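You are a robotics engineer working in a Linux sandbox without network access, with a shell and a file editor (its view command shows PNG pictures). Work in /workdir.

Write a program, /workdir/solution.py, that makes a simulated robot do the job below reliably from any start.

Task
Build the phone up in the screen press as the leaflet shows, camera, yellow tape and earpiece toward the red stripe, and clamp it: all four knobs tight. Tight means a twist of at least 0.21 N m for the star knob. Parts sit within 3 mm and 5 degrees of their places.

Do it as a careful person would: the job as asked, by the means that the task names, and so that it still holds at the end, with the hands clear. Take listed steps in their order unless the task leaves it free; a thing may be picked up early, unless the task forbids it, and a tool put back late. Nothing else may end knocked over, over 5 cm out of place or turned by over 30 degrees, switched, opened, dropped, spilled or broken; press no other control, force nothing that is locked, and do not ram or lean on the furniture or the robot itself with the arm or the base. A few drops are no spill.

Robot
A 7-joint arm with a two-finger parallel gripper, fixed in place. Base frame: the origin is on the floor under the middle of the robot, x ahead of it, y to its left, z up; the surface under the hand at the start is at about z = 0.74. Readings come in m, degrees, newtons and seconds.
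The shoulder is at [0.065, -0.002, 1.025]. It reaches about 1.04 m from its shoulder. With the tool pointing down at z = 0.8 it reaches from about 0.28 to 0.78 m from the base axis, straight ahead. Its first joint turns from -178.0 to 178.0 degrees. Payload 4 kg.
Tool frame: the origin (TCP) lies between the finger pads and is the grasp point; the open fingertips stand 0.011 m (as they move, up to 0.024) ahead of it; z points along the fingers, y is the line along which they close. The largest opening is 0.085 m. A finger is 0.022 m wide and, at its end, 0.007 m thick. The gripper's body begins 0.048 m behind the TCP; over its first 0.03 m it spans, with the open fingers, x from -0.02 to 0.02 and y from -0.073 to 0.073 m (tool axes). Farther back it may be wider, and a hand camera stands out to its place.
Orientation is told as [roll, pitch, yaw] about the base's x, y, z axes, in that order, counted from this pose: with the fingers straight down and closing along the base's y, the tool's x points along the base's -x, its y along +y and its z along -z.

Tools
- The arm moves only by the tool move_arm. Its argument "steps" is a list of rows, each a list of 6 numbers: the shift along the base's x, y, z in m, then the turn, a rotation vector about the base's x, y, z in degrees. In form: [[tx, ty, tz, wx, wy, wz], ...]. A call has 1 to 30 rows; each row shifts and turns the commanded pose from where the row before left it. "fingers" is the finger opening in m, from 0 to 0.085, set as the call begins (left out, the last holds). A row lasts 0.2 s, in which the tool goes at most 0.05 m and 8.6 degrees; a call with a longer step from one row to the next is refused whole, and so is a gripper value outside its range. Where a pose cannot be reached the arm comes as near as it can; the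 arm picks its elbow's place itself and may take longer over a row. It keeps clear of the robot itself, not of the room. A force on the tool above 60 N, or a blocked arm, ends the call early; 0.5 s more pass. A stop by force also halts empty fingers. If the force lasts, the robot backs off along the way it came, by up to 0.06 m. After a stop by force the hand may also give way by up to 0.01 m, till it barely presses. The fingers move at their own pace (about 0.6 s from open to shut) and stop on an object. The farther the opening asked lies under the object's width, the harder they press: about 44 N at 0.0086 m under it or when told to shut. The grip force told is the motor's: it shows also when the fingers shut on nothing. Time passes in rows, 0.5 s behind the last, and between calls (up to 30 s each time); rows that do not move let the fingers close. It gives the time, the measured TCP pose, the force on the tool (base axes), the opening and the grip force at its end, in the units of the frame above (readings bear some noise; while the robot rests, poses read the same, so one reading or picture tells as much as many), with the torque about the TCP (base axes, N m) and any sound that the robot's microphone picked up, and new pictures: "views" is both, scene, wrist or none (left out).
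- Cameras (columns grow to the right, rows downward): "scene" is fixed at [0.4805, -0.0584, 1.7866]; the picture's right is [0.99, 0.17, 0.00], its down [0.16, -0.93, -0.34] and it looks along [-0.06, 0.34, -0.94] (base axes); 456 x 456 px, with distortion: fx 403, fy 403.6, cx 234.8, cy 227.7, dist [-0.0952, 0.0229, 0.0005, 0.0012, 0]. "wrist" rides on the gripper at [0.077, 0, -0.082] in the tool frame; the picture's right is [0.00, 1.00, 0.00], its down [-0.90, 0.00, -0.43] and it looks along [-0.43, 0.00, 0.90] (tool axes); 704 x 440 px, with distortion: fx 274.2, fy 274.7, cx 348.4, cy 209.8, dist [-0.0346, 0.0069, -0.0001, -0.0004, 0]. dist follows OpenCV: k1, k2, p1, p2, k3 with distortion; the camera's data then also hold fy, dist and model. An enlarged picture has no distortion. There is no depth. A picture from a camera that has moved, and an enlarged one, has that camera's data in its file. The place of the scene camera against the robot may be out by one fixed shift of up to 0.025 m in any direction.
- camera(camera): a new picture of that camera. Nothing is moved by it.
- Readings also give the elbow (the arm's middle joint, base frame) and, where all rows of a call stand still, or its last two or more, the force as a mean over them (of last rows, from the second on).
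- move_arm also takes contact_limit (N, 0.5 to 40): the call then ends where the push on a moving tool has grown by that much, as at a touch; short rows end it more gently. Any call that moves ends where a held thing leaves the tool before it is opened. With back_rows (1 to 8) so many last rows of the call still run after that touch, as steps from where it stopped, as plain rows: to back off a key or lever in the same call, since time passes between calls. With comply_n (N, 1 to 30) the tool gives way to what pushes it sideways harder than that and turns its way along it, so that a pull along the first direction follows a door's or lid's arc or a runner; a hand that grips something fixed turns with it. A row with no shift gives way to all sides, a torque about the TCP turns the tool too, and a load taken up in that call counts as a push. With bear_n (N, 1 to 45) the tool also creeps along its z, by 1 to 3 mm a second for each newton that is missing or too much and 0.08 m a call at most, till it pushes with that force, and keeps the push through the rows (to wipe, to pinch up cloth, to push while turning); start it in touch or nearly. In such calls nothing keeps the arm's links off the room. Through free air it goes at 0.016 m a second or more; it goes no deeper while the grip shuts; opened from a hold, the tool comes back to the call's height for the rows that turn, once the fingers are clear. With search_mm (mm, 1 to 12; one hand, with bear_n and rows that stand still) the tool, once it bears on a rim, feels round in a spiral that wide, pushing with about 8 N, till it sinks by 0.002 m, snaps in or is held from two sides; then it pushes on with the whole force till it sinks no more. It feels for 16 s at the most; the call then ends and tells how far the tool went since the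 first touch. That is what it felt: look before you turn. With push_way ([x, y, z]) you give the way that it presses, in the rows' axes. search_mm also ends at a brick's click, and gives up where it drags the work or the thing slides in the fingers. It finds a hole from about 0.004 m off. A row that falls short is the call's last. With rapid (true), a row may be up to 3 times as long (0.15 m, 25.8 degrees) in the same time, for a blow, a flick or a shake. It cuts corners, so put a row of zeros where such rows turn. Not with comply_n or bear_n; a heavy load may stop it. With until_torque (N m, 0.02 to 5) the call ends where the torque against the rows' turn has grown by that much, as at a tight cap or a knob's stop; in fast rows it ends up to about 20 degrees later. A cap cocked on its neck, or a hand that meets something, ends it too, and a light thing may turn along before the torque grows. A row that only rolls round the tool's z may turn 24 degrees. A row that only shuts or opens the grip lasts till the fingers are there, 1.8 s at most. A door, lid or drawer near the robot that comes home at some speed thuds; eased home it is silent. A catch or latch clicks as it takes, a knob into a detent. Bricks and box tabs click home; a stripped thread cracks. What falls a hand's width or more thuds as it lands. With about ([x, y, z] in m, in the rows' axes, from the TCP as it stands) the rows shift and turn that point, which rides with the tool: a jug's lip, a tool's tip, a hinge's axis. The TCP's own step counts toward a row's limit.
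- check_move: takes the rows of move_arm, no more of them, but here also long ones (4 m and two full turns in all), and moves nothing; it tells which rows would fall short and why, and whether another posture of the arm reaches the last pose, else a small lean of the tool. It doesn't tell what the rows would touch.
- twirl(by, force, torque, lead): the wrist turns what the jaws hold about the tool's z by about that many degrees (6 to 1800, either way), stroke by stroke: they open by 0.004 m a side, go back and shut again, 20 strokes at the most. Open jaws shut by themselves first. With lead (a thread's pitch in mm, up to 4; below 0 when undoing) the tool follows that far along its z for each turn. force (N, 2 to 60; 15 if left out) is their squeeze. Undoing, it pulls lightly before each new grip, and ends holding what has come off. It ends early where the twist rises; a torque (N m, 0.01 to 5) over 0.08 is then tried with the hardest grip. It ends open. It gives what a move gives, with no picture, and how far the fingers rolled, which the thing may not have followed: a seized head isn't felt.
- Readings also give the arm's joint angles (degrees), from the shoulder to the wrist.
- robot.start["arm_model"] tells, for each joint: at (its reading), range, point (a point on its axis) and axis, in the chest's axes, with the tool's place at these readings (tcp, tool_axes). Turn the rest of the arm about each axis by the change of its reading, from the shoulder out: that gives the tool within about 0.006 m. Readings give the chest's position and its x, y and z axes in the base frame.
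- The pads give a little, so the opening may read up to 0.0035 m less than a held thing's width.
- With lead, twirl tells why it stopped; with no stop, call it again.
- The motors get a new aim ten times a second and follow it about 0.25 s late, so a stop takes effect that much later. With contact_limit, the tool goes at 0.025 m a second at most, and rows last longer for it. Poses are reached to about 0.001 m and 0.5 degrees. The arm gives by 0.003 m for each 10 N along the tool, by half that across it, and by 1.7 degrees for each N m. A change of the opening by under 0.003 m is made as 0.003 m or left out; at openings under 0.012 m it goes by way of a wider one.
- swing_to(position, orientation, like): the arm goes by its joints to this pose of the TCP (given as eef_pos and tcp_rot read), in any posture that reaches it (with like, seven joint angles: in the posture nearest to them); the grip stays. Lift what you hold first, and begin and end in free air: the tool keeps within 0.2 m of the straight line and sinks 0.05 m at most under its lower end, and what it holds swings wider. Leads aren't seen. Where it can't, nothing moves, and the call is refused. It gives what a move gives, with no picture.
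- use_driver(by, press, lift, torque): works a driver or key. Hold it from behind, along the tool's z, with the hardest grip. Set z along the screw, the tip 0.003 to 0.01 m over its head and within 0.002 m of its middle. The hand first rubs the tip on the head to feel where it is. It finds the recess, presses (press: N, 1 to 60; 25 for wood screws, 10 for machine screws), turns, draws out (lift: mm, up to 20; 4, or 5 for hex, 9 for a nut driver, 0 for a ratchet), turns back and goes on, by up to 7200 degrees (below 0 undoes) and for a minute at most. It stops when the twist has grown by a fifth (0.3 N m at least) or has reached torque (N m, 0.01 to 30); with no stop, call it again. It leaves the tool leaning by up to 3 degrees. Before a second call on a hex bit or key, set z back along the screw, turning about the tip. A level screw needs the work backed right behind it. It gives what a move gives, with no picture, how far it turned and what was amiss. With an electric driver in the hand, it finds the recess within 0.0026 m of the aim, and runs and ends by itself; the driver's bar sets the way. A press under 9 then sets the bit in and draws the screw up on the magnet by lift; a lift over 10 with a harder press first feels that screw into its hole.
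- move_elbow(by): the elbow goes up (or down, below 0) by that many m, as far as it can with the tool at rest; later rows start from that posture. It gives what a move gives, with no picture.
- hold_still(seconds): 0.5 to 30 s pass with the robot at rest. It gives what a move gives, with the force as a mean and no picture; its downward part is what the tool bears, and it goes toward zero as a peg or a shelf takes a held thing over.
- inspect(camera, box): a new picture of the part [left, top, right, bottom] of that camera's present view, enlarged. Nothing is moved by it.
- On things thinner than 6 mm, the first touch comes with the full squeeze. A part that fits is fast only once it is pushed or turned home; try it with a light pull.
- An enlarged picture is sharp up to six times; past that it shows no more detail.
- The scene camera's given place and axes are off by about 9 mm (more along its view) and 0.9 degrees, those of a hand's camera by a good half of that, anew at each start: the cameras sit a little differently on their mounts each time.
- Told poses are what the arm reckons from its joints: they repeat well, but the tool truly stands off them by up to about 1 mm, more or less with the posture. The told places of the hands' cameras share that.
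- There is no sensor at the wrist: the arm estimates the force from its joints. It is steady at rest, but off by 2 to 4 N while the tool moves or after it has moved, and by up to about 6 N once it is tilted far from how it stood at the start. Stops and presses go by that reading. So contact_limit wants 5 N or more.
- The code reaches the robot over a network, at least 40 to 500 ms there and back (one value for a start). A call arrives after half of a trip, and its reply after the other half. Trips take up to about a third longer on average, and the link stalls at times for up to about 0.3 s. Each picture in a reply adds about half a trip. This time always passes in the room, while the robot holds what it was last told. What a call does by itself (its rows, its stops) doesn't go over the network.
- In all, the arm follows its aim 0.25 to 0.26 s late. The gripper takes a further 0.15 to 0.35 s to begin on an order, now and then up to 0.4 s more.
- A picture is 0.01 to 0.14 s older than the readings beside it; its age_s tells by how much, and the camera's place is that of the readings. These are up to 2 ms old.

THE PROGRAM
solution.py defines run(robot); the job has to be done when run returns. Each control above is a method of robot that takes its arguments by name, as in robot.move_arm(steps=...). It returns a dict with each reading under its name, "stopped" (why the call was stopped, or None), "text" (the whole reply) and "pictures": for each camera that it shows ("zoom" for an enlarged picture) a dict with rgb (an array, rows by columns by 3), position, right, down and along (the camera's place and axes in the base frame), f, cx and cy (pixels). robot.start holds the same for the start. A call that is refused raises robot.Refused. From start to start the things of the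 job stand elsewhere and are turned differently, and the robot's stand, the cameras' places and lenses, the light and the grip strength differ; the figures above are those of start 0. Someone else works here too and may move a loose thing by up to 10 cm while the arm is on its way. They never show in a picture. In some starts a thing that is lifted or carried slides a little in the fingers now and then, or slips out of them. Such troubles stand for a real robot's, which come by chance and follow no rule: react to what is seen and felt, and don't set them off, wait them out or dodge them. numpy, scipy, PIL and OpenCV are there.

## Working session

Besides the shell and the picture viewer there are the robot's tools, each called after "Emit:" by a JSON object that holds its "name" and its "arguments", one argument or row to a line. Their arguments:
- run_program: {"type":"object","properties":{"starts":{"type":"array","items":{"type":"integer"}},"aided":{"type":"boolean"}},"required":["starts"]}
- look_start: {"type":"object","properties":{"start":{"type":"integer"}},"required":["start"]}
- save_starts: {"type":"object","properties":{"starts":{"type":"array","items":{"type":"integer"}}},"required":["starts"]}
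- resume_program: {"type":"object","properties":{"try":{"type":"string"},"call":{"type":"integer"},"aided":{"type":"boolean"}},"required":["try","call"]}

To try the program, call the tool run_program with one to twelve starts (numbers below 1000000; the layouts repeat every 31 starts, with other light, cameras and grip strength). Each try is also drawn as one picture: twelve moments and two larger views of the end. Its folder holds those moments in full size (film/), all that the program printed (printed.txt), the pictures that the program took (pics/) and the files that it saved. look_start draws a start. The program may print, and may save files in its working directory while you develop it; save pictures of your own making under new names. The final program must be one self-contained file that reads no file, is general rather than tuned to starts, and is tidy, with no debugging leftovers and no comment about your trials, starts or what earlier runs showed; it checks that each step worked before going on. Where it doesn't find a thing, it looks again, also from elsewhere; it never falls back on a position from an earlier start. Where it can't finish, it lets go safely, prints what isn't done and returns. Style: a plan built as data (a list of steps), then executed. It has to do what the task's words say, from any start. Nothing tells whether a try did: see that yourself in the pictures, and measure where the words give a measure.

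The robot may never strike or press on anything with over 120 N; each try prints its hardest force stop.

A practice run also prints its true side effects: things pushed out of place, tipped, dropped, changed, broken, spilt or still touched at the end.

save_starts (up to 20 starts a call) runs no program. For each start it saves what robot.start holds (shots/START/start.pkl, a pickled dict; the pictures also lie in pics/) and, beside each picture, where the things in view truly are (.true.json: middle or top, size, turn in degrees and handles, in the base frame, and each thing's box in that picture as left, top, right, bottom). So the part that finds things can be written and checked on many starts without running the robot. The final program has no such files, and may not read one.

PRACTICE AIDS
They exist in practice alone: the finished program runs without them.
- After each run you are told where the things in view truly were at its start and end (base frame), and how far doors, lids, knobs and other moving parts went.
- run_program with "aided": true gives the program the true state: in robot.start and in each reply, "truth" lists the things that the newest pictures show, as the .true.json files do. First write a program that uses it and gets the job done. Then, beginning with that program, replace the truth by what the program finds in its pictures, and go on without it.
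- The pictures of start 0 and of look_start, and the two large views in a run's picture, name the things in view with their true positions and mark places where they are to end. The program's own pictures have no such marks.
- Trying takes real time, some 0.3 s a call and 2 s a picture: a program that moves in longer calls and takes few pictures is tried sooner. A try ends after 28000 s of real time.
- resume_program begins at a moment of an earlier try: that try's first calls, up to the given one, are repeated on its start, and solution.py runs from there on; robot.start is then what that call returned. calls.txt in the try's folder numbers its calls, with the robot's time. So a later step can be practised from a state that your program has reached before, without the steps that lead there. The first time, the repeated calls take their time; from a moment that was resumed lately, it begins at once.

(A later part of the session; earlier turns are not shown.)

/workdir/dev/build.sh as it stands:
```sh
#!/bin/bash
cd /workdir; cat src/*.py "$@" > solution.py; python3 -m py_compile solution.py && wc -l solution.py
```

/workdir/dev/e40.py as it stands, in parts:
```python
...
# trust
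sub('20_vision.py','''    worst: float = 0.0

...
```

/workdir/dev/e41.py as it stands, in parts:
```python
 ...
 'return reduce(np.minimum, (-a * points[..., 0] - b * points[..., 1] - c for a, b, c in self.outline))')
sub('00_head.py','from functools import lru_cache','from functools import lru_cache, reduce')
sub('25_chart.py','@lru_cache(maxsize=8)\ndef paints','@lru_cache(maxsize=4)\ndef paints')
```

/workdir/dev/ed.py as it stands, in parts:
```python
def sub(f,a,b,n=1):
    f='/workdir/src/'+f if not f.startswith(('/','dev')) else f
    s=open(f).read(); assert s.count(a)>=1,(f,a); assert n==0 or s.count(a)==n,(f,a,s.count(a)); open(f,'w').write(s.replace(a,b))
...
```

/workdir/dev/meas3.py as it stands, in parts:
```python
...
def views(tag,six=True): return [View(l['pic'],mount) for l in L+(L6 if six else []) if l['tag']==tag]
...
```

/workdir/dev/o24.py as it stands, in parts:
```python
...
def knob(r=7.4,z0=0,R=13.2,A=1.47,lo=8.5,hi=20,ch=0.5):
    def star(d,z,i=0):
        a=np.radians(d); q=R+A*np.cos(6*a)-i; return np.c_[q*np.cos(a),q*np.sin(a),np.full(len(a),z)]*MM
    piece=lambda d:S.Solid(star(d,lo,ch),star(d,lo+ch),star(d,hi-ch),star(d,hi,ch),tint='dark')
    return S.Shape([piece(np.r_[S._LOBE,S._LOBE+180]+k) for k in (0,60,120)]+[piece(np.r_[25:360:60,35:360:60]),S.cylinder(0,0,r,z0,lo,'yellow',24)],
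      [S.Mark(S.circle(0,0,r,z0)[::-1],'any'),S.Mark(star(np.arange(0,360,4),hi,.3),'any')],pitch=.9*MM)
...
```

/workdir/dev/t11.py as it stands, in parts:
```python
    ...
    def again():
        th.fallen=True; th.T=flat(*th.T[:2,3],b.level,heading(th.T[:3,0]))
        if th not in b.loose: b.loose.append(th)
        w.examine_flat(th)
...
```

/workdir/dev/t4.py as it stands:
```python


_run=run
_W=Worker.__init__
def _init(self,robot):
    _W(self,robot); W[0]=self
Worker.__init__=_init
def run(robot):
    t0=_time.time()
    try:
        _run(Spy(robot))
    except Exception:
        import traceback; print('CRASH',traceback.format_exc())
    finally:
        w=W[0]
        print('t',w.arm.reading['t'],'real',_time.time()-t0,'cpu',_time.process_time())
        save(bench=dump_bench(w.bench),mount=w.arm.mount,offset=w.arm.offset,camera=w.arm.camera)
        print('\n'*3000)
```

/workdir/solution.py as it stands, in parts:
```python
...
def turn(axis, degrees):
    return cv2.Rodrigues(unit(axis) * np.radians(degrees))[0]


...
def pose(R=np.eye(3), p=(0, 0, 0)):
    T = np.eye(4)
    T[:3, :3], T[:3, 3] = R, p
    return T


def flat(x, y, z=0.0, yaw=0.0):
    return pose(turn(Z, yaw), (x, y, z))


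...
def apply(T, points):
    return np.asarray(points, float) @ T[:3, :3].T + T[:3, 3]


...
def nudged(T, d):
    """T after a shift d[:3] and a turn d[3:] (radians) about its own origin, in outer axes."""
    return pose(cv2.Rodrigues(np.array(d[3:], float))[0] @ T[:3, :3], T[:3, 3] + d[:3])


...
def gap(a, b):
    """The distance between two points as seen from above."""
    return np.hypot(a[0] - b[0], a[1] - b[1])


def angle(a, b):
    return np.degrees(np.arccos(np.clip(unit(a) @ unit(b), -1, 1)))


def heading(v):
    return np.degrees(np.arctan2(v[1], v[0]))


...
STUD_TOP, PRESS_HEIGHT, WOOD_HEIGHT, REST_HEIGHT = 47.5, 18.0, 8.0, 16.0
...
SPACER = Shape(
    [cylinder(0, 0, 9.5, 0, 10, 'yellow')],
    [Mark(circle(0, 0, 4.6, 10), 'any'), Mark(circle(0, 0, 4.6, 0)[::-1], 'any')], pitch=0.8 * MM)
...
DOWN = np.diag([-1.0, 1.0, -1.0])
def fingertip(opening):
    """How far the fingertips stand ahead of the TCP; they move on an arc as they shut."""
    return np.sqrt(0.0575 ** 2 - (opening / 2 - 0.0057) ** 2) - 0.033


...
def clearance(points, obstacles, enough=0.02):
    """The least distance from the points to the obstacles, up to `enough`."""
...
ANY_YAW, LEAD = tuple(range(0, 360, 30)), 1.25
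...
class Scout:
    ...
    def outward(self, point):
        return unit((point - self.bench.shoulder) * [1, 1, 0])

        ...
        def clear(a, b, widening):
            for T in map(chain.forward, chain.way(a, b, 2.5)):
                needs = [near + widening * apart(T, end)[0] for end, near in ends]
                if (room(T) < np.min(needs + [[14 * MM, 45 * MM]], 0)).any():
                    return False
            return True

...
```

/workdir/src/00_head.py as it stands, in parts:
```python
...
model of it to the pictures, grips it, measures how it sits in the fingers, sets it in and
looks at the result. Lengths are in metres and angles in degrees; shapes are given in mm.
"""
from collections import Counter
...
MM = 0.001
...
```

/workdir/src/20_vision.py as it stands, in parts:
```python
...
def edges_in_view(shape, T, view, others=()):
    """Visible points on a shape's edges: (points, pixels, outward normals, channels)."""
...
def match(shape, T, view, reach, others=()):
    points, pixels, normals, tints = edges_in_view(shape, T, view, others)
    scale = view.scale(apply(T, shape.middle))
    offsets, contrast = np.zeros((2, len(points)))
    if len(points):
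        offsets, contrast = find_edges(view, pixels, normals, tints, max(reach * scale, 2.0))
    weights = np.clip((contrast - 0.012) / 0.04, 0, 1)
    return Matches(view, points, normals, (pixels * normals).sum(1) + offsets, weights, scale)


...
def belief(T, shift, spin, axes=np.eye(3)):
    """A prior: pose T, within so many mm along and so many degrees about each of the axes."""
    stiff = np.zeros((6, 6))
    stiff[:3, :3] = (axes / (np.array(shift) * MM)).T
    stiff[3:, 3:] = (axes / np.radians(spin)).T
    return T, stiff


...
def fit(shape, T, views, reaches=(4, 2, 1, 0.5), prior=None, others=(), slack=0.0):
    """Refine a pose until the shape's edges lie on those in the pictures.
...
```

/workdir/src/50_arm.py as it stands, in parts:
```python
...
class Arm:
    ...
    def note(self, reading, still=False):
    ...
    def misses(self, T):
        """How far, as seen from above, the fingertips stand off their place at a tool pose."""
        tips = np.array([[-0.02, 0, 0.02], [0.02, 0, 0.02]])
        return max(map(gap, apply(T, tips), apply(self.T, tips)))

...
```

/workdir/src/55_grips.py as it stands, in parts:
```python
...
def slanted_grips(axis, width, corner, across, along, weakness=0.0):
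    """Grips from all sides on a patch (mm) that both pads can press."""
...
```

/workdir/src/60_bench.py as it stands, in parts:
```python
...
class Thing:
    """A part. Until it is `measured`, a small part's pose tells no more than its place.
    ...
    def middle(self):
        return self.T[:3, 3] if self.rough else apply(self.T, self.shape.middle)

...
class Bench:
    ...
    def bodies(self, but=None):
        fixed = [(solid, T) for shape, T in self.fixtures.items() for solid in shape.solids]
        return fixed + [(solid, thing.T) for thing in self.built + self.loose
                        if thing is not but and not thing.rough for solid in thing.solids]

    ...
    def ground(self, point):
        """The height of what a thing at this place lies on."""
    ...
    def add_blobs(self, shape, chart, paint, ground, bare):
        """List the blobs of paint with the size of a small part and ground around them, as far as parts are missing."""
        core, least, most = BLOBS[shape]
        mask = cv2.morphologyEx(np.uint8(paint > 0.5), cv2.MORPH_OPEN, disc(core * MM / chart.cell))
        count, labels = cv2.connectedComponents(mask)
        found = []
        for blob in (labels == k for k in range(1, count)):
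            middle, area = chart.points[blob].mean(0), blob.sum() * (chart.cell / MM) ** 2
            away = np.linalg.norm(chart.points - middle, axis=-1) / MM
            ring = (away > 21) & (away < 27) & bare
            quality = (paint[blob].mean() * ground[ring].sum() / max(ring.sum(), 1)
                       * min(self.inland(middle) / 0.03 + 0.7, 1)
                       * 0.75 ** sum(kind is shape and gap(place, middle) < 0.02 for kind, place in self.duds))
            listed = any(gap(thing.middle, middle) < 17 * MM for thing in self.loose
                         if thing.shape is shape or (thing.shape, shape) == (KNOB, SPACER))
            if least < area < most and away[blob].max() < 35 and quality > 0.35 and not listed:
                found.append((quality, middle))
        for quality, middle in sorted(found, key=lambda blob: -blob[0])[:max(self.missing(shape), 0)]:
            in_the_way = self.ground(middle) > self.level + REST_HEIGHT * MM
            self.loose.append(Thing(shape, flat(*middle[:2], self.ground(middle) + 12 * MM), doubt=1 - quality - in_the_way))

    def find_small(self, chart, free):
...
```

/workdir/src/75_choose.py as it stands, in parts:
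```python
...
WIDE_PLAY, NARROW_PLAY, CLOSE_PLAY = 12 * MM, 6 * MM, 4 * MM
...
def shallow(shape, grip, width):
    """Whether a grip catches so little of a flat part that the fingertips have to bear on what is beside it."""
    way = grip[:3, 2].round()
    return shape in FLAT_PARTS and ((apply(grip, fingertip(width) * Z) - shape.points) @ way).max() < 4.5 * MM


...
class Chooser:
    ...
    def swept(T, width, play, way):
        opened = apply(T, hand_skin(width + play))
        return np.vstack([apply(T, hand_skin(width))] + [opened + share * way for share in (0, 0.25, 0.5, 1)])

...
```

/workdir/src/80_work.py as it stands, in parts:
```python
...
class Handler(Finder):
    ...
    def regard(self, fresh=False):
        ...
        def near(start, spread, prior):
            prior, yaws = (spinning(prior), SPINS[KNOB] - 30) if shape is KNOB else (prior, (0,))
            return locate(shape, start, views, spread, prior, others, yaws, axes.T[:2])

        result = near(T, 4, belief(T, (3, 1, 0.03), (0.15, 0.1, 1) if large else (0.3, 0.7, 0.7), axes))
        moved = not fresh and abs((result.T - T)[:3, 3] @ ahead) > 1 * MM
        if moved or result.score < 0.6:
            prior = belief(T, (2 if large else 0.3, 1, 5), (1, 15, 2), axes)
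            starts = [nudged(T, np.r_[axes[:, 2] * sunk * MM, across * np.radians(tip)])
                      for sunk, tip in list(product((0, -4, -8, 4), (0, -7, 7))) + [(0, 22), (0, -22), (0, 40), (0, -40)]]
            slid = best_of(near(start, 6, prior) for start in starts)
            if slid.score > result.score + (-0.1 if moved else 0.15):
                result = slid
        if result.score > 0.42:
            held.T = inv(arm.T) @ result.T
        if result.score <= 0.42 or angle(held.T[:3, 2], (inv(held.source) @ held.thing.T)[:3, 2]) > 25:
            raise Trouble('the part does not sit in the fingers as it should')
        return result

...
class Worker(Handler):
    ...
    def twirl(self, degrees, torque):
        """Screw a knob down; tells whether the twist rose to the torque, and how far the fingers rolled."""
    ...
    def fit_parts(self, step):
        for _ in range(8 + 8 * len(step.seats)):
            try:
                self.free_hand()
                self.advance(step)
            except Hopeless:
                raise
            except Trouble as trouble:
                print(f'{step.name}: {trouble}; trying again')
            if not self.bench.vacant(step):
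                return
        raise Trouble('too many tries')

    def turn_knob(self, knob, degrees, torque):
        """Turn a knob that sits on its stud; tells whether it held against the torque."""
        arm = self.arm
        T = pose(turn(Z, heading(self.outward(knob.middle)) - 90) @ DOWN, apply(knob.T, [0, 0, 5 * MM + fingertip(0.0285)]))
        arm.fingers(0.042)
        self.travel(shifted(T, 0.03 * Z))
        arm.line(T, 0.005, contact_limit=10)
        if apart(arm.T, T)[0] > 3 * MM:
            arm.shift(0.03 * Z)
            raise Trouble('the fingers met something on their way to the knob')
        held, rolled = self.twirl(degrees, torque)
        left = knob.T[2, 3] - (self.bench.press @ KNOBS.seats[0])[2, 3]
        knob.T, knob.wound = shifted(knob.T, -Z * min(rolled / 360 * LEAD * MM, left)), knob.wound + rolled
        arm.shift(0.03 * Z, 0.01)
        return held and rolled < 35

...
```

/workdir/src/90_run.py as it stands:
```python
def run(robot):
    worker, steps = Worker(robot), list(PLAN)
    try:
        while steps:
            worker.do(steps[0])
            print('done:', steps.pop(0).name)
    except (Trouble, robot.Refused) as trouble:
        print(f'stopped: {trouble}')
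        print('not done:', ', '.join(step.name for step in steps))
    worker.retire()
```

```bash
cd /workdir && cat src/50_arm.py src/65_move.py
```

```text
# ---------------------------------------------------------------- the arm

class Chain:
    """The arm's kinematics, from the model that the robot gives."""

    def __init__(self, start):
        model = start['arm_model']
        chest = pose(Rotation.from_matrix(np.transpose(start['chest axes'])).as_matrix(), start['chest position'])
        self.at, self.range = np.array(model['at']), np.array(model['range'])
        self.points = apply(chest, model['point'])
        self.axes = unit(np.array(model['axis']) @ chest[:3, :3].T)
        self.tool = chest @ pose(Rotation.from_matrix(np.transpose(model['tool_axes'])).as_matrix(), model['tcp'])
        self.shoulder = np.r_[self.points[0, :2], self.points[1, 2]]
        joints = [self.points[1], self.points[3], self.points[5], self.tool[:3, 3]]
        self.upper, self.fore, self.hand = np.linalg.norm(np.diff(joints, axis=0), axis=1)

    def forward(self, joints):
        T = np.eye(4)
        for point, axis, change in zip(self.points, self.axes, joints - self.at):
            R = turn(axis, change)
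            T = T @ pose(R, point - R @ point)
        return T @ self.tool

    @staticmethod
    def way(a, b, step):
        """The joint angles between two postures."""
        return np.linspace(a, b, int(np.abs(b - a).max() / step) + 3)[1:-1]

    def posture(self, T, spare=0):
        """Joint angles for a tool pose with the elbow up, or None. `spare` keeps farther from the arm's limits."""
        wrist = T[:3, 3] - self.hand * T[:3, 2] - self.shoulder
        span, out = np.linalg.norm(wrist), np.hypot(*wrist[:2])
        if span > self.upper + self.fore - (3 + 4 * spare) * MM or out < 0.165 + 5 * MM * spare:
            return None
        elbow = np.arccos((span ** 2 - self.upper ** 2 - self.fore ** 2) / (2 * self.upper * self.fore))
        lift = np.arctan2(out, wrist[2]) - np.arctan2(self.fore * np.sin(elbow), self.upper + self.fore * np.cos(elbow))
        base, lift, elbow = heading(wrist), np.degrees(lift), np.degrees(elbow)
        R = (turn(Z, base) @ turn(Y, lift + elbow)).T @ T[:3, :3] @ turn(Z, 180)
        bend = angle(R[:, 2], Z)
        joints = np.array([base, lift, 0, elbow, -heading(R[:, 2]), bend, -heading([-R[2, 0], R[2, 1]])])
        margin = np.array([3, 3, 3, 3, 38, 2, 5]) + 2.5 * spare
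        inside = (joints > self.range[:, 0] + margin) & (joints < self.range[:, 1] - margin)
        return joints if inside.all() and bend > 12 + 2 * spare else None


def tool_pose(reading):
    return pose(Rotation.from_euler('xyz', reading['tcp_rot'], degrees=True).as_matrix() @ DOWN, reading['eef_pos'])


def rows_between(A, B, step=0.04, spin=8.0):
    d = difference(B, A)
    row = np.r_[d[:3], np.degrees(d[3:])]
    n = int(max(1, np.ceil(np.linalg.norm(row[:3]) / step), np.ceil(np.linalg.norm(row[3:]) / spin)))
    return [(row / n).tolist()] * n


REST = [0.0] * 6


class Arm:
    """Moves and pictures. `T` is the tool's measured pose and `aim` the commanded one."""

    def __init__(self, robot):
        self.robot, self.chain = robot, Chain(robot.start)
        self.offset, self.mount, self.pairs = np.zeros(6), np.eye(4), []
        self.note(robot.start)
        self.aim = self.T
        self.lens = View(robot.start['pictures']['wrist'])
        self.camera, self.gains = inv(self.T) @ self.lens.told, white_balance(self.lens.rgb)

    def note(self, reading, still=False):
        self.reading, self.still = reading, still
        self.T = nudged(tool_pose(reading), self.offset)
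        self.joints = np.array(reading['joint angles'])
        self.opening = reading['opening']
        self.force = np.array(reading['wrist_force'])
        if 'left the tool' in str(reading.get('stopped')):
            self.aim = self.T
            raise Slip('the part slipped out of the fingers')
        return reading

    def rows(self, rows, **options):
        """Run rows; tells whether they ran to their end."""
        for first in range(0, len(rows), 30):
            some = rows[first:first + 30]
            self.note(self.robot.move_arm(steps=some, **options))
            for row in some:
                self.aim = nudged(self.aim, np.r_[row[:3], np.radians(row[3:])])
            shift, spin = apart(self.aim, self.T)
            if self.reading['stopped'] or 'bear_n' in options or shift > 8 * MM or spin > 3:
                self.aim = self.T
                return False
        return True

    def line(self, T, step=0.04, **options):
        return self.rows(rows_between(self.aim, T, step) + [REST], **options)

    def shift(self, by, step=0.04, **options):
        return self.line(shifted(self.aim, by), step, **options)

    def fingers(self, opening):
        self.rows([REST] * 2, fingers=float(np.clip(opening, 0, 0.085)))
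        for _ in range(4):
            before = self.opening
            self.rows([REST])
            if abs(self.opening - before) < 0.15 * MM:
                break

    def swing(self, T, joints):
        """Go to a pose by the joints, or else by rows along the same way; tells whether it got there."""
        asked = nudged(T, -self.offset)
        orientation = Rotation.from_matrix(asked[:3, :3] @ DOWN).as_euler('xyz', degrees=True)
        try:
            self.note(self.robot.swing_to(position=asked[:3, 3].tolist(), orientation=orientation.tolist(),
                                          like=joints.tolist()))
        except self.robot.Refused:
            way = [self.aim] + [self.chain.forward(q) for q in self.chain.way(self.joints, joints, 6)] + [T]
            return self.rows(sum(map(rows_between, way, way[1:]), []) + [REST])
        arrived = not self.reading['stopped'] and apart(T, self.T)[0] < 8 * MM
        self.aim = T if arrived else self.T
        return arrived

    def misses(self, T):
        """How far, as seen from above, the fingertips stand off their place at a tool pose."""
        tips = np.array([[-0.02, 0, 0.02], [0.02, 0, 0.02]])
        return max(map(gap, apply(T, tips), apply(self.T, tips)))

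    def settle(self, T, within):
        """Come close to a pose. The joints stick, so each try comes in anew by the same short run."""
        sideways = unit(np.cross(Z, T[:3, 3] - self.chain.shoulder))
        aim = T
        for count in range(10):
            away = nudged(aim, np.r_[3 * MM * (sideways + Z), -T[:3, 2] * np.radians(1.2)])
            if not self.rows(rows_between(self.aim, away) + [REST] + rows_between(away, aim) + [REST] * 4):
                return
            self.still, off = True, difference(T, self.T)
            if self.misses(T) < within * (1 + count / 10) and abs(off[2]) < 0.7 * MM:
                return
            aim = nudged(aim, 0.7 * off * [1, 1, 1, 0, 0, 1])

    def view(self, picture):
        """A picture from the hand. Its camera's place also tells where the tool stands."""
        view = View(picture, self.mount, self.gains)
        self.pairs.append((tool_pose(self.reading), view.told))
        self.T = view.told @ inv(self.camera)
        view.hand = [(solid, self.T) for solid in hand_solids(self.opening)]
        return view

    def reconcile(self):
        """Find the fixed offset between the tool's readings and the places told for its camera."""
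        def errors(d):
            gaps = [difference(nudged(T, d[:6]) @ nudged(self.camera, d[6:]), told) for T, told in self.pairs]
            return np.r_[np.ravel(np.array(gaps) * [1, 1, 1, 0.17, 0.17, 0.17]) / (0.15 * MM),
                         d[:3] / (np.array([1, 1, 0.1]) * MM), d[3:6] / np.radians(0.1)]

        d = least_squares(errors, np.zeros(12), x_scale=MM).x
        self.aim, self.T = (nudged(T, d[:6] - self.offset) for T in (self.aim, self.T))
        self.offset, self.camera = d[:6], nudged(self.camera, d[6:])

    def rest(self):
        """Wait till the arm has crept to its aim."""
        if not self.still:
            self.note(self.robot.hold_still(seconds=0.6), True)

    def picture(self):
        self.rest()
        return self.view(self.robot.camera(camera='wrist')['pictures']['wrist'])

    def zoom(self, points, border=0.006):
        """An enlarged picture from the hand that shows the points."""
        self.rest()
        self.lens.T = self.T @ self.camera @ self.mount
        pixels = self.lens.project(points)
        extra = border * self.lens.scale(np.mean(points, 0))
        low, high = pixels.min(0) - extra, pixels.max(0) + extra
        size = self.lens.size
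        half = size / 2 * np.clip(((high - low) / size).max(), 1 / 6, 0.99)
        middle = np.clip((low + high) / 2, half, size - half)
        box = np.round(np.r_[middle - half, middle + half]).astype(int).tolist()
        return self.view(self.robot.inspect(camera='wrist', box=box)['pictures']['zoom'])

    def looking(self, target, distance, R):
        """The tool pose, turned as R, that has the target at this distance in the picture's middle."""
        camera = self.camera @ self.mount
        return pose(R, target - R @ (distance * camera[:3, 2] + camera[:3, 3]))


# ---------------------------------------------------------------- getting about and looking

OPEN = 0.085


class Scout:
    """Takes the hand about the bench without touching anything, and measures with its camera."""

    def __init__(self, robot):
        self.arm = Arm(robot)
        self.bench = Bench(self.arm.chain.shoulder)
        self.held = None

    def outward(self, point):
        return unit((point - self.bench.shoulder) * [1, 1, 0])

    def hull(self):
        """Points on the hand and on what it holds, in the tool's frame."""
        points = [hand_skin(self.arm.opening)]
        if self.held:
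            points.append(apply(self.held.T, part_skin(self.held.shape)))
        return np.vstack(points)

    def aloft(self, azimuth, out=0.52):
        """A pose high over the bench, with the wrist in the middle of its range."""
        return pose(turn(Z, azimuth - 90) @ DOWN,
                    self.bench.shoulder * [1, 1, 0] + turn(Z, azimuth) @ [out, 0, self.bench.level + 0.3])

    def travel(self, goal):
        """Swing to a pose, by the lowest route that is clear and passes over any part that is not listed."""
        arm, chain = self.arm, self.arm.chain
        points, obstacles = self.hull(), self.bench.firm() + self.bench.movable()

        def room(T):
            at = apply(T, points)
            return np.array([clearance(at, obstacles), at[:, 2].min() - self.bench.level])

        ends = [(T, room(T) - 3 * MM) for T in (arm.T, goal)]

        def clear(a, b, widening):
            for T in map(chain.forward, chain.way(a, b, 2.5)):
                needs = [near + widening * apart(T, end)[0] for end, near in ends]
                if (room(T) < np.min(needs + [[14 * MM, 45 * MM]], 0)).any():
                    return False
            return True

        def raised(T, by):
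            options = (shifted(T, by * (Z - back * self.outward(T[:3, 3]))) for back in (0, 0.5, 1, 2))
            return next((T for T in options if chain.posture(T) is not None), T)

        routes, turned = [[]], pose(goal[:3, :3], arm.T[:3, 3])
        for by in (0.03, 0.06, 0.1, 0.15):
            start, middle, end = (raised(T, by) for T in (arm.T, turned, goal))
            routes += [[end], [start], [start, end], [middle], [middle, end], [start, middle, end]]
        hubs = [self.aloft(heading(self.outward(T[:3, 3])), 0.45) for T in (arm.T, goal)]
        routes += [hubs, [raised(arm.T, 0.08)] + hubs + [raised(goal, 0.08)]]
        for widening, route in product((np.array([0.3, 0.5]), np.array([0.03, 0.2])), routes):
            postures = [chain.posture(T) for T in route + [goal]]
            if all(q is not None for q in postures) and all(
                    clear(a, b, widening) for a, b in zip([arm.joints] + postures, postures)):
                for T, joints in zip(route + [goal], postures):
                    if not arm.swing(T, joints):
                        raise Trouble('the arm was stopped on its way')
                return
        raise Blocked('no clear way for the arm')

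    def spread(self):
        """Open the hand wide, so that the fingers hide little."""
        if self.arm.opening < OPEN - 5 * MM:
            self.arm.fingers(OPEN)

    def look_at(self, target, distances, earlier=(), leans=(0, 20, 35)):
        """Go where the empty hand sees the target, from another side than the earlier views did."""
        arm, out = self.arm, self.outward(target)
        options = []
        for distance, lean, yaw in product(distances, leans, range(-180, 180, 20)):
            T = arm.looking(target, distance, turn(np.cross(out, Z), lean) @ turn(Z, heading(out) + yaw) @ DOWN)
            joints = arm.chain.posture(T, 2)
            if joints is not None:
                eye = (T @ arm.camera)[:3, 3]
                spread = min([angle(eye - target, view.eye - target) for view in earlier] + [48])
                cost = (np.abs(joints - arm.joints).max() / 25 + abs(lean) / 4 + (distance - distances[0]) * 100
                        + max(angle(eye - target, Z) - 35, 0) / 2 - spread / 2)
                options.append((cost, len(options), T, eye))
        points, obstacles = np.vstack([hand_skin(0.02), hand_skin(OPEN)]), self.bench.firm() + self.bench.movable()
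        tall = placed(LEAFLET, self.bench.fixtures[LEAFLET]) if LEAFLET in self.bench.fixtures else []
        for _, _, T, eye in sorted(options):
            hidden = any(solid.hides(apply(inv(at), eye), apply(inv(at), [target])).any() for solid, at in tall)
            if not hidden and clearance(apply(T, points), obstacles) > 15 * MM:
                self.travel(T)
                return self.spread()
        raise Blocked('no place to look from')

    def sweep(self, out=0.52):
        """Pictures from above, to both sides for as far as the table goes."""
        first, views = 18 * round(heading(self.outward(self.arm.T[:3, 3])) / 18), []
        for step in (18, -18):
            for azimuth in np.arange(first + min(step, 0), np.sign(step) * 91, step):
                self.travel(self.aloft(azimuth, out))
                self.spread()
                views.append(self.arm.picture())
                ahead = apply(flat(*self.bench.shoulder[:2], self.bench.level, azimuth - 8 + step / 2),
                              [(r, y, 0) for r in np.arange(0.4, 0.8, 0.02) for y in (-0.02, 0, 0.02)])
                seen = views[-1].sample(paints(views[-1])[..., 0], views[-1].project(ahead)[None])
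                if seen.mean() < 0.03 and abs(azimuth - first) > 20:
                    break
        return views

    def calibrate(self):
        """Find the camera's true place on the hand, and the press's, from pictures of the press."""
        arm, bench = self.arm, self.bench
        views, found = [], []
        for leans in ((0, 10, 20),) * 4 + ((25, 30, 15),) * 2 + ((-20, -10, 15),):
            self.look_at(bench.press[:3, 3], (0.26, 0.3), views, leans)
            views.append(arm.zoom(apply(bench.press, PRESS.points), 0.02))
            starts = (shifted(bench.press, depth * MM * views[-1].T[:3, 2]) for depth in (-14, -7, 0, 7, 14))
            result = best_of(locate(PRESS, T, views[-1:], 24, belief(T, (15, 15, 8), (1, 1, 3))) for T in starts)
            if result.score > 0.75:
                found.append(match(PRESS, result.T, views[-1], 0.6 * MM))
        if len(found) < 4:
            raise Trouble('the press is not seen well enough')

        def errors(d):
            for view in views:
                view.T = view.told @ nudged(arm.mount, d[:6])
            press = nudged(bench.press, d[6:])
            level = press[2, :2] / np.radians(0.01)
            return np.r_[np.concatenate([m.errors(press) * m.weights for m in found]) / (0.3 * MM), level,
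                         d[:3] / (5 * MM), d[3:6] / np.radians(0.6)]

        d = least_squares(errors, np.zeros(12), loss='soft_l1', x_scale=MM).x
        arm.mount, bench.fixtures[PRESS] = nudged(arm.mount, d[:6]), levelled(nudged(bench.press, d[6:]))
        bench.level = bench.press[2, 3] - PRESS_HEIGHT * MM

    def survey(self):
        """Find the fixtures and the parts."""
        arm, bench, views = self.arm, self.bench, []
        for out in (0.52, 0.62, 0.42):
            views += self.sweep(out)
            bench.outline, bench.fixtures = None, {}
            bench.find_fixtures(views)
            if PRESS in bench.fixtures:
                break
        else:
            raise Trouble('the press is not in sight')
        self.calibrate()
        arm.reconcile()
        for view in views:
            view.T = view.told @ arm.mount
        bench.fixtures = {PRESS: bench.press}
        bench.find_fixtures(views)
        bench.find_parts(views)
```

```bash
cd /workdir && dev/build.sh && awk 'length>120{print FILENAME":"FNR": "length": "$0}' src/*.py; python3 -m pyflakes solution.py 2>&1 | head; python3 - <<'EOF'
import ast,re,collections
s=open('solution.py').read(); t=ast.parse(s)
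names=collections.Counter(re.findall(r'[A-Za-z_]\w*',s))
defs=set()
for n in ast.walk(t):
    if isinstance(n,(ast.FunctionDef,ast.ClassDef)): defs.add(n.name)
    if isinstance(n,ast.Name) and isinstance(n.ctx,ast.Store): defs.add(n.id)
    if isinstance(n,ast.Attribute) and isinstance(n.ctx,ast.Store): defs.add(n.attr)
    if isinstance(n,ast.alias): defs.add(n.asname or n.name)
print('once:',[d for d in defs if names[d]<2])
loads={n.attr for n in ast.walk(t) if isinstance(n,ast.Attribute) and isinstance(n.ctx,ast.Load)}
print('attr never read:',{n.attr for n in ast.walk(t) if isinstance(n,ast.Attribute) and isinstance(n.ctx,ast.Store)}-loads)
for f in ast.walk(t):
    if isinstance(f,ast.FunctionDef):
        st={n.id for n in ast.walk(f) if isinstance(n,ast.Name) and isinstance(n.ctx,ast.Store)}|{a.arg for a in f.args.args}
        ld={n.id for n in ast.walk(f) if isinstance(n,ast.Name) and isinstance(n.ctx,ast.Load)}
        if st-ld-{'_','self'}: print('unused in',f.name,st-ld-{'_','self'})
EOF
grep -n "#" solution.py | cut -c1-140
```

```text
2477 solution.py
src/45_recognise.py:176: 125:     rivals = [other.score for other in rest if 30 < angle(other.T[:3, 2], best.T[:3, 2]) < (150 if shape is SPACER else 181)]
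src/55_grips.py:52: 131:     spots = [(aside, tips) for aside in (0, 6, -6, 14, -14, 26, -26, 40, -40) for tips in np.arange(top - 1.5, deepest - 0.1, -0.5)
src/55_grips.py:71: 121:         some = [slanted_grips(turn(Z, spin) @ X, 28.5, (0, 0, 9), (0, 0, 0), (0, 0, 10.5)) for spin in range(0, 180, 30)]
src/60_bench.py:156: 125:             self.loose.append(Thing(shape, flat(*middle[:2], self.ground(middle) + 12 * MM), doubt=1 - quality - in_the_way))
src/70_find.py:15: 125:                 thing = min(things, key=lambda each: each.doubt + 0.3 * each.tries + gap(each.middle, self.arm.T[:3, 3]) / 4)
src/70_find.py:47: 124:                 views.update({other: [] for other in bench.loose if other.rough and gap(other.middle, thing.middle) < 0.05})
src/70_find.py:66: 122:             T = fit(shape, rest, views, (1, 0.5), belief(rest, (2, 2, 0.03), (0.05, 0.05, 5)), bench.bodies(thing), 0.5).T
src/70_find.py:71: 121:         """Look for a flat part where its colours show, where it was last, and around there; tells whether it is seen."""
src/75_choose.py:35: 122:     return next((by for by in np.arange(0, 20, 0.5) * MM if clearance(points + by * Z, obstacles, MM) > 0.7 * MM), np.inf)
src/75_choose.py:60: 126:             for cost, play in enumerate([CLOSE_PLAY] if shallow(self.thing.shape, grip, width) else [WIDE_PLAY, NARROW_PLAY]):
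src/75_choose.py:95: 122:                 free = clearance(self.swept(T, width, NARROW_PLAY, 0.03 * Z), self.firm + self.movable, 2 * MM) > 1.2 * MM
src/80_work.py:76: 122:                       for sunk, tip in list(product((0, -4, -8, 4), (0, -7, 7))) + [(0, 22), (0, -22), (0, 40), (0, -40)]]
src/80_work.py:204: 124:             if count and arm.misses(over) < (0.4 + 0.1 * count) * step.margin * MM and abs((over - arm.T)[2, 3]) < 1.5 * MM:
src/80_work.py:248: 122:             reading = arm.note(arm.robot.twirl(by=float(min(degrees - rolled, 1800)), force=15, torque=torque, lead=LEAD))
src/80_work.py:369: 124:         T = pose(turn(Z, heading(self.outward(knob.middle)) - 90) @ DOWN, apply(knob.T, [0, 0, 5 * MM + fingertip(0.0285)]))
python3.13: No module named pyflakes
once: ['__getitem__', '__add__', '__post_init__']
attr never read: {'force'}
unused in slide {'pixels'}
39:# ---------------------------------------------------------------- geometry
185:# ---------------------------------------------------------------- pictures
612:# ---------------------------------------------------------------- the things, in mm
619:# The press has its origin in the middle of its top, and x toward the red stripe.
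631:# The tray, the rack and the leaflet have their origin on the table.
655:# A corner stop has its origin at the root of its peg, and its arms along x and y.
661:# The other parts have their origin in the middle of their underside.
731:# ---------------------------------------------------------------- the hand, and what is in its way
831:# ---------------------------------------------------------------- how a small part lies
836:# The ways in which a part rests on a level top: which of its directions is up, and how
837:# many times, as a rule, it must be set down anew before it can be built in.
1010:# ---------------------------------------------------------------- the arm
1197:# ---------------------------------------------------------------- how the parts can be held
1281:# ---------------------------------------------------------------- the job
1361:# ---------------------------------------------------------------- what is known of the bench
1603:# ---------------------------------------------------------------- getting about and looking
1880:# ---------------------------------------------------------------- choosing a grip
2041:# ---------------------------------------------------------------- picking up and setting in
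2210:# ---------------------------------------------------------------- setting parts in
```

```bash
cd /workdir/dev && cat > e61.py <<'EOF'
from ed import *
sub('45_recognise.py','''    rivals = [other.score for other in rest if 30 < angle(other.T[:3, 2], best.T[:3, 2]) < (150 if shape is SPACER else 181)]
''','''    widest = 150 if shape is SPACER else 181
    rivals = [other.score for other in rest if 30 < angle(other.T[:3, 2], best.T[:3, 2]) < widest]
''')
sub('55_grips.py','''    spots = [(aside, tips) for aside in (0, 6, -6, 14, -14, 26, -26, 40, -40) for tips in np.arange(top - 1.5, deepest - 0.1, -0.5)
             if abs(aside) < length / 2 - 6]
''','''    spots = [(aside, tips) for aside in (0, 6, -6, 14, -14, 26, -26, 40, -40) if abs(aside) < length / 2 - 6
             for tips in np.arange(top - 1.5, deepest - 0.1, -0.5)]
''')
sub('55_grips.py','''        some = [slanted_grips(turn(Z, spin) @ X, 28.5, (0, 0, 9), (0, 0, 0), (0, 0, 10.5)) for spin in range(0, 180, 30)]
''','''        some = [slanted_grips(turn(Z, spin) @ X, 28.5, (0, 0, 9), (0, 0, 0), (0, 0, 10.5))
                for spin in range(0, 180, 30)]
''')
sub('60_bench.py','''            in_the_way = self.ground(middle) > self.level + REST_HEIGHT * MM
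            self.loose.append(Thing(shape, flat(*middle[:2], self.ground(middle) + 12 * MM), doubt=1 - quality - in_the_way))
''','''            floor = self.ground(middle)
            in_the_way = floor > self.level + REST_HEIGHT * MM
            self.loose.append(Thing(shape, flat(*middle[:2], floor + 12 * MM), doubt=1 - quality - in_the_way))
''')
sub('70_find.py','''                thing = min(things, key=lambda each: each.doubt + 0.3 * each.tries + gap(each.middle, self.arm.T[:3, 3]) / 4)
''','''                hand = self.arm.T[:3, 3]
                thing = min(things, key=lambda each: each.doubt + 0.3 * each.tries + gap(each.middle, hand) / 4)
''')
sub('70_find.py','''                views.update({other: [] for other in bench.loose if other.rough and gap(other.middle, thing.middle) < 0.05})
''','''                views.update({other: [] for other in bench.loose
                              if other.rough and gap(other.middle, thing.middle) < 0.05})
''')
sub('70_find.py','''            T = fit(shape, rest, views, (1, 0.5), belief(rest, (2, 2, 0.03), (0.05, 0.05, 5)), bench.bodies(thing), 0.5).T
''','''            prior = belief(rest, (2, 2, 0.03), (0.05, 0.05, 5))
            T = fit(shape, rest, views, (1, 0.5), prior, bench.bodies(thing), 0.5).T
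''')
sub('70_find.py','''"""Look for a flat part where its colours show, where it was last, and around there; tells whether it is seen."""''',
'''"""Look for a flat part where its colours show, where it was last and around there; tells if it is seen."""''')
sub('75_choose.py','''    return next((by for by in np.arange(0, 20, 0.5) * MM if clearance(points + by * Z, obstacles, MM) > 0.7 * MM), np.inf)
''','''    lifts = np.arange(0, 20, 0.5) * MM
    return next((by for by in lifts if clearance(points + by * Z, obstacles, MM) > 0.7 * MM), np.inf)
''')
sub('75_choose.py','''            for cost, play in enumerate([CLOSE_PLAY] if shallow(self.thing.shape, grip, width) else [WIDE_PLAY, NARROW_PLAY]):
''','''            plays = [CLOSE_PLAY] if shallow(self.thing.shape, grip, width) else [WIDE_PLAY, NARROW_PLAY]
            for cost, play in enumerate(plays):
''')
sub('75_choose.py','''                free = clearance(self.swept(T, width, NARROW_PLAY, 0.03 * Z), self.firm + self.movable, 2 * MM) > 1.2 * MM
''','''                points = self.swept(T, width, NARROW_PLAY, 0.03 * Z)
                free = clearance(points, self.firm + self.movable, 2 * MM) > 1.2 * MM
''')
sub('80_work.py','''            starts = [nudged(T, np.r_[axes[:, 2] * sunk * MM, across * np.radians(tip)])
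                      for sunk, tip in list(product((0, -4, -8, 4), (0, -7, 7))) + [(0, 22), (0, -22), (0, 40), (0, -40)]]
''','''            slides = [*product((0, -4, -8, 4), (0, -7, 7)), *product([0], (22, -22, 40, -40))]
            starts = [nudged(T, np.r_[axes[:, 2] * sunk * MM, across * np.radians(tip)]) for sunk, tip in slides]
''')
sub('80_work.py','''            if count and arm.misses(over) < (0.4 + 0.1 * count) * step.margin * MM and abs((over - arm.T)[2, 3]) < 1.5 * MM:
''','''            within = (0.4 + 0.1 * count) * step.margin * MM
            if count and arm.misses(over) < within and abs((over - arm.T)[2, 3]) < 1.5 * MM:
''')
sub('80_work.py','''            reading = arm.note(arm.robot.twirl(by=float(min(degrees - rolled, 1800)), force=15, torque=torque, lead=LEAD))
''','''            by = float(min(degrees - rolled, 1800))
            reading = arm.note(arm.robot.twirl(by=by, force=15, torque=torque, lead=LEAD))
''')
sub('80_work.py','''        arm = self.arm
        T = pose(turn(Z, heading(self.outward(knob.middle)) - 90) @ DOWN, apply(knob.T, [0, 0, 5 * MM + fingertip(0.0285)]))
''','''        arm, R = self.arm, turn(Z, heading(self.outward(knob.middle)) - 90) @ DOWN
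        T = pose(R, apply(knob.T, [0, 0, 5 * MM + fingertip(0.0285)]))
''')
sub('80_work.py','''        except Trouble as trouble:
            print(f'going clear: {trouble}')''','''        except (Trouble, self.arm.robot.Refused) as trouble:
            print(f'going clear: {trouble}')''')
sub('90_run.py','''    except (Trouble, robot.Refused) as trouble:
        print(f'stopped: {trouble}')''','''    except Exception as trouble:
        print(f'stopped: {trouble!r}')''')
sub('90_run.py','''def run(robot):
''','''def run(robot):
    """Work through the plan. Whatever stops it, the hand lets go and goes clear."""
''')
sub('50_arm.py','''        self.force = np.array(reading['wrist_force'])
''','')
sub('20_vision.py','''        points, pixels, normals, tints = edges_in_view(shape, T, view, others)
        span =''','''        points, _, normals, tints = edges_in_view(shape, T, view, others)
        span =''')
sub('00_head.py','''looks at the result. Lengths are in metres and angles in degrees; shapes are given in mm.
''','''looks at the result. A part that cannot be set in as it lies is first set down another way
round, or drawn into the open; one that is lost is looked for again.

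Lengths are in metres and angles in degrees; shapes are given in mm. A pose is a 4 x 4 matrix.
''')
EOF
python3 e61.py; grep -n "\.force" *.py | head; cd ..; dev/build.sh; awk 'length>120' solution.py | wc -l; cat dev/rec.py | head -80
```

```text
_old.py:1072:        self.force = np.array(reading['wrist_force'])
_sol.py:1085:        self.force = np.array(reading['wrist_force'])
e61.py:75:sub('50_arm.py','''        self.force = np.array(reading['wrist_force'])
rec.py:67:    print(' let_go #%d'%CALLS[0],show(inv(self.bench.press)@self.arm.T@self.held.T),'F',self.arm.force); return _let(self,*a,**k)
rec.py:69:_wrap(Worker,'lower',lambda s,a,r,p:'short %.1f lag %s F %s'%(r*1e3,(s.arm.T[:3,3]-s.arm.aim[:3,3])*1e3,s.arm.force))
t1.py:31:        a.fingers(w); a.line(pose(T[:3,:3],[0.72,-0.03,0.748+fingertip(w)+0.006])); f0=a.force
t1.py:32:        a.shift(-Z*0.012,step=0.001,contact_limit=5); print(w,a.opening,'tip',(a.T[2,3]-0.748)*1e3,fingertip(a.opening)*1e3,a.force-f0,a.reading['stopped'])
t1.py:33:        a.rows([REST]*3); print('   ',(a.T[2,3]-0.748)*1e3,a.force-f0)
t11.py:5:    def rep(s): arm.rest(); print('  ',s,'tip %.2f op %.1f'%(tipz(),arm.opening*1e3),'F',arm.force,'grip',arm.reading['gripper_force'])
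t7.py:3:    def pr(tag): print(tag,show(inv(P)@arm.T@w.held.T),'lag',(P[:3,:3].T@(arm.T-arm.aim)[:3,3])*1e3,'F',P[:3,:3].T@arm.force,'M',arm.reading['wrist_torque'],'op',arm.opening)
2491 solution.py
0
import pickle,time as _time,os as _os
LOG=[]
TAG=['']
NAMES={id(v):k for k,v in list(globals().items()) if isinstance(v,Shape)}
np.set_printoptions(suppress=True,precision=2,linewidth=170)
def show(T): return '%s yaw %.1f tilt %.1f'%(np.round(T[:3,3]*1000,1),heading(T[:3,0]),angle(T[:3,2],Z))
def sd(A,B):
    d=difference(inv(B)@A,np.eye(4)); return '%s %s'%(np.round(d[:3]*1000,2),np.round(np.degrees(d[3:]),1))
def dump_bench(b):
    th=lambda t:(NAMES[id(t.shape)],t.T,t.measured)
    return dict(level=b.level,outline=b.outline,fixtures={NAMES[id(k)]:v for k,v in b.fixtures.items()},loose=[th(t) for t in b.loose],built=[th(t) for t in b.built],spots=b.spots)
def save(**extra):
    pickle.dump(LOG,open('log.pkl','wb')); pickle.dump(dict(extra,reads=READS,start=W[0].arm.robot.start),open('extra.pkl','wb'))
W=[None]
_view=Arm.view
def _logged(self,picture):
    v=_view(self,picture); w=W[0]; ok,enc=cv2.imencode('.png',picture['rgb'])
    LOG.append(dict(pic=dict(picture,rgb=None),png=enc,T=self.T,opening=self.opening,mount=self.mount,tag=TAG[0],t=self.reading['t'],call=CALLS[0],
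                    bench=w and dict(dump_bench(w.bench),spots=None),held=w and w.held and (NAMES[id(w.held.shape)],w.held.T)))
    v.n=len(LOG)-1; return v
Arm.view=_logged
CALLS=[0]
READS=[]
class Spy:
    def __init__(s,r): s.r=r; s.start=r.start; s.Refused=r.Refused; s.truth=None
    def __getattr__(s,n):
        def call(**k):
            try: o=getattr(s.r,n)(**k)
            except s.Refused as e: print('   REFUSED',n,e); raise
            finally: CALLS[0]+=1
            READS.append((CALLS[0],n,k,{a:b for a,b in o.items() if a!='pictures'}))
            if o.get('truth'): s.truth=o['truth']
            if n=='twirl' or o.get('stopped') or k.get('bear_n') or 'sound' in o:
                print('   #%d'%CALLS[0],n,{a:b for a,b in k.items() if a not in ('steps','position','orientation','like')},'->',o.get('stopped'),np.array(o['eef_pos'])*1e3,'F',o['wrist_force'],'M',o['wrist_torque'],'op %.1f'%(o['opening']*1e3),o.get('sound',''),{a:b for a,b in o.items() if a in ('fingers rolled','strokes')} or '')
            return o
        return call
def _wrap(cls,name,after=None):
    f=getattr(cls,name)
    def g(self,*a,**k):
        old=TAG[0]; TAG[0]=name; pre=(W[0].held.T.copy() if W[0].held else None)
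        try: r=f(self,*a,**k)
        finally: TAG[0]=old
        if after: print(' %s #%d p%d'%(name,CALLS[0],len(LOG)-1),after(self,a,r,pre))
        return r
    setattr(cls,name,g)
LAST=[None]
_fit=fit
def fit(*a,**k):
    LAST[0]=_fit(*a,**k); return LAST[0]
def _nm(t): return NAMES[id(t.shape)]
_wrap(Worker,'sweep'); _wrap(Worker,'calibrate',lambda s,a,r,p:show(s.bench.press))
_wrap(Worker,'examine_small',lambda s,a,r,p:'%s %s %s'%(_nm(a[0]),r,show(a[0].T)))
_wrap(Worker,'examine_flat',lambda s,a,r,p:'%s %s %s %.2f'%(_nm(a[0]),r,show(a[0].T),LAST[0].score))
_wrap(Chooser,'choose',lambda s,a,m,p:'none' if not m else 'w%.0f+%.0f %.0f>%.0f %s'%(m.width*1e3,m.play*1e3,angle((s.thing.T@m.grip)[:3,2],-Z),angle((m.goal@m.grip)[:3,2],-Z),'seat' if m.final else 'down '+show(m.goal)))
_wrap(Worker,'pick',lambda s,a,r,p:'op %.1f grip %.0f'%(s.arm.opening*1e3,s.arm.reading['gripper_force']))
def _rg(s,a,r,p):
    d=np.r_[(apply(s.held.T,s.held.shape.middle)-apply(p,s.held.shape.middle))*1e3,np.degrees(difference(s.held.T,p)[3:])]
    return '%s%.2f %s'%('SLID ' if abs(d[2])>0.8 or abs(d[4])>2 else '',r.score,d)
_wrap(Worker,'regard',_rg)
_wrap(Worker,'sight',lambda s,a,r,p:'%.2f %s'%(LAST[0].score,sd(r,a[0].T)))
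_wrap(Worker,'measure',lambda s,a,r,p:'%.2f high %.1f %s'%(r.score,(apply(r.T,a[0].shape.points)[:,2]-apply(a[2],a[0].shape.points)[:,2]).max()*1e3,sd(r.T,a[2])))
_wrap(Worker,'inspect',lambda s,a,r,p:'%s'%r)
_wrap(Worker,'coax',lambda s,a,r,p:''); _wrap(Worker,'dislodge',lambda s,a,r,p:''); _wrap(Worker,'put_back',lambda s,a,r,p:''); _wrap(Worker,'look_after',lambda s,a,r,p:'')
_wrap(Arm,'settle',lambda s,a,r,p:'%.2f'%(s.misses(a[0])*1e3))
_let=Worker.let_go
def _let_go(self,*a,**k):
    print(' let_go #%d'%CALLS[0],show(inv(self.bench.press)@self.arm.T@self.held.T),'F',self.arm.force); return _let(self,*a,**k)
Worker.let_go=_let_go
_wrap(Worker,'lower',lambda s,a,r,p:'short %.1f lag %s F %s'%(r*1e3,(s.arm.T[:3,3]-s.arm.aim[:3,3])*1e3,s.arm.force))
```

```bash
cd /workdir && sed -i "s/self.arm.force/self.arm.reading['wrist_force']/; s/s.arm.force/s.arm.reading['wrist_force']/" dev/rec.py && rm -rf old/src_066 && cp -r src old/src_066 && dev/build.sh dev/rec.py dev/t4.py
```

```text
2578 solution.py
```

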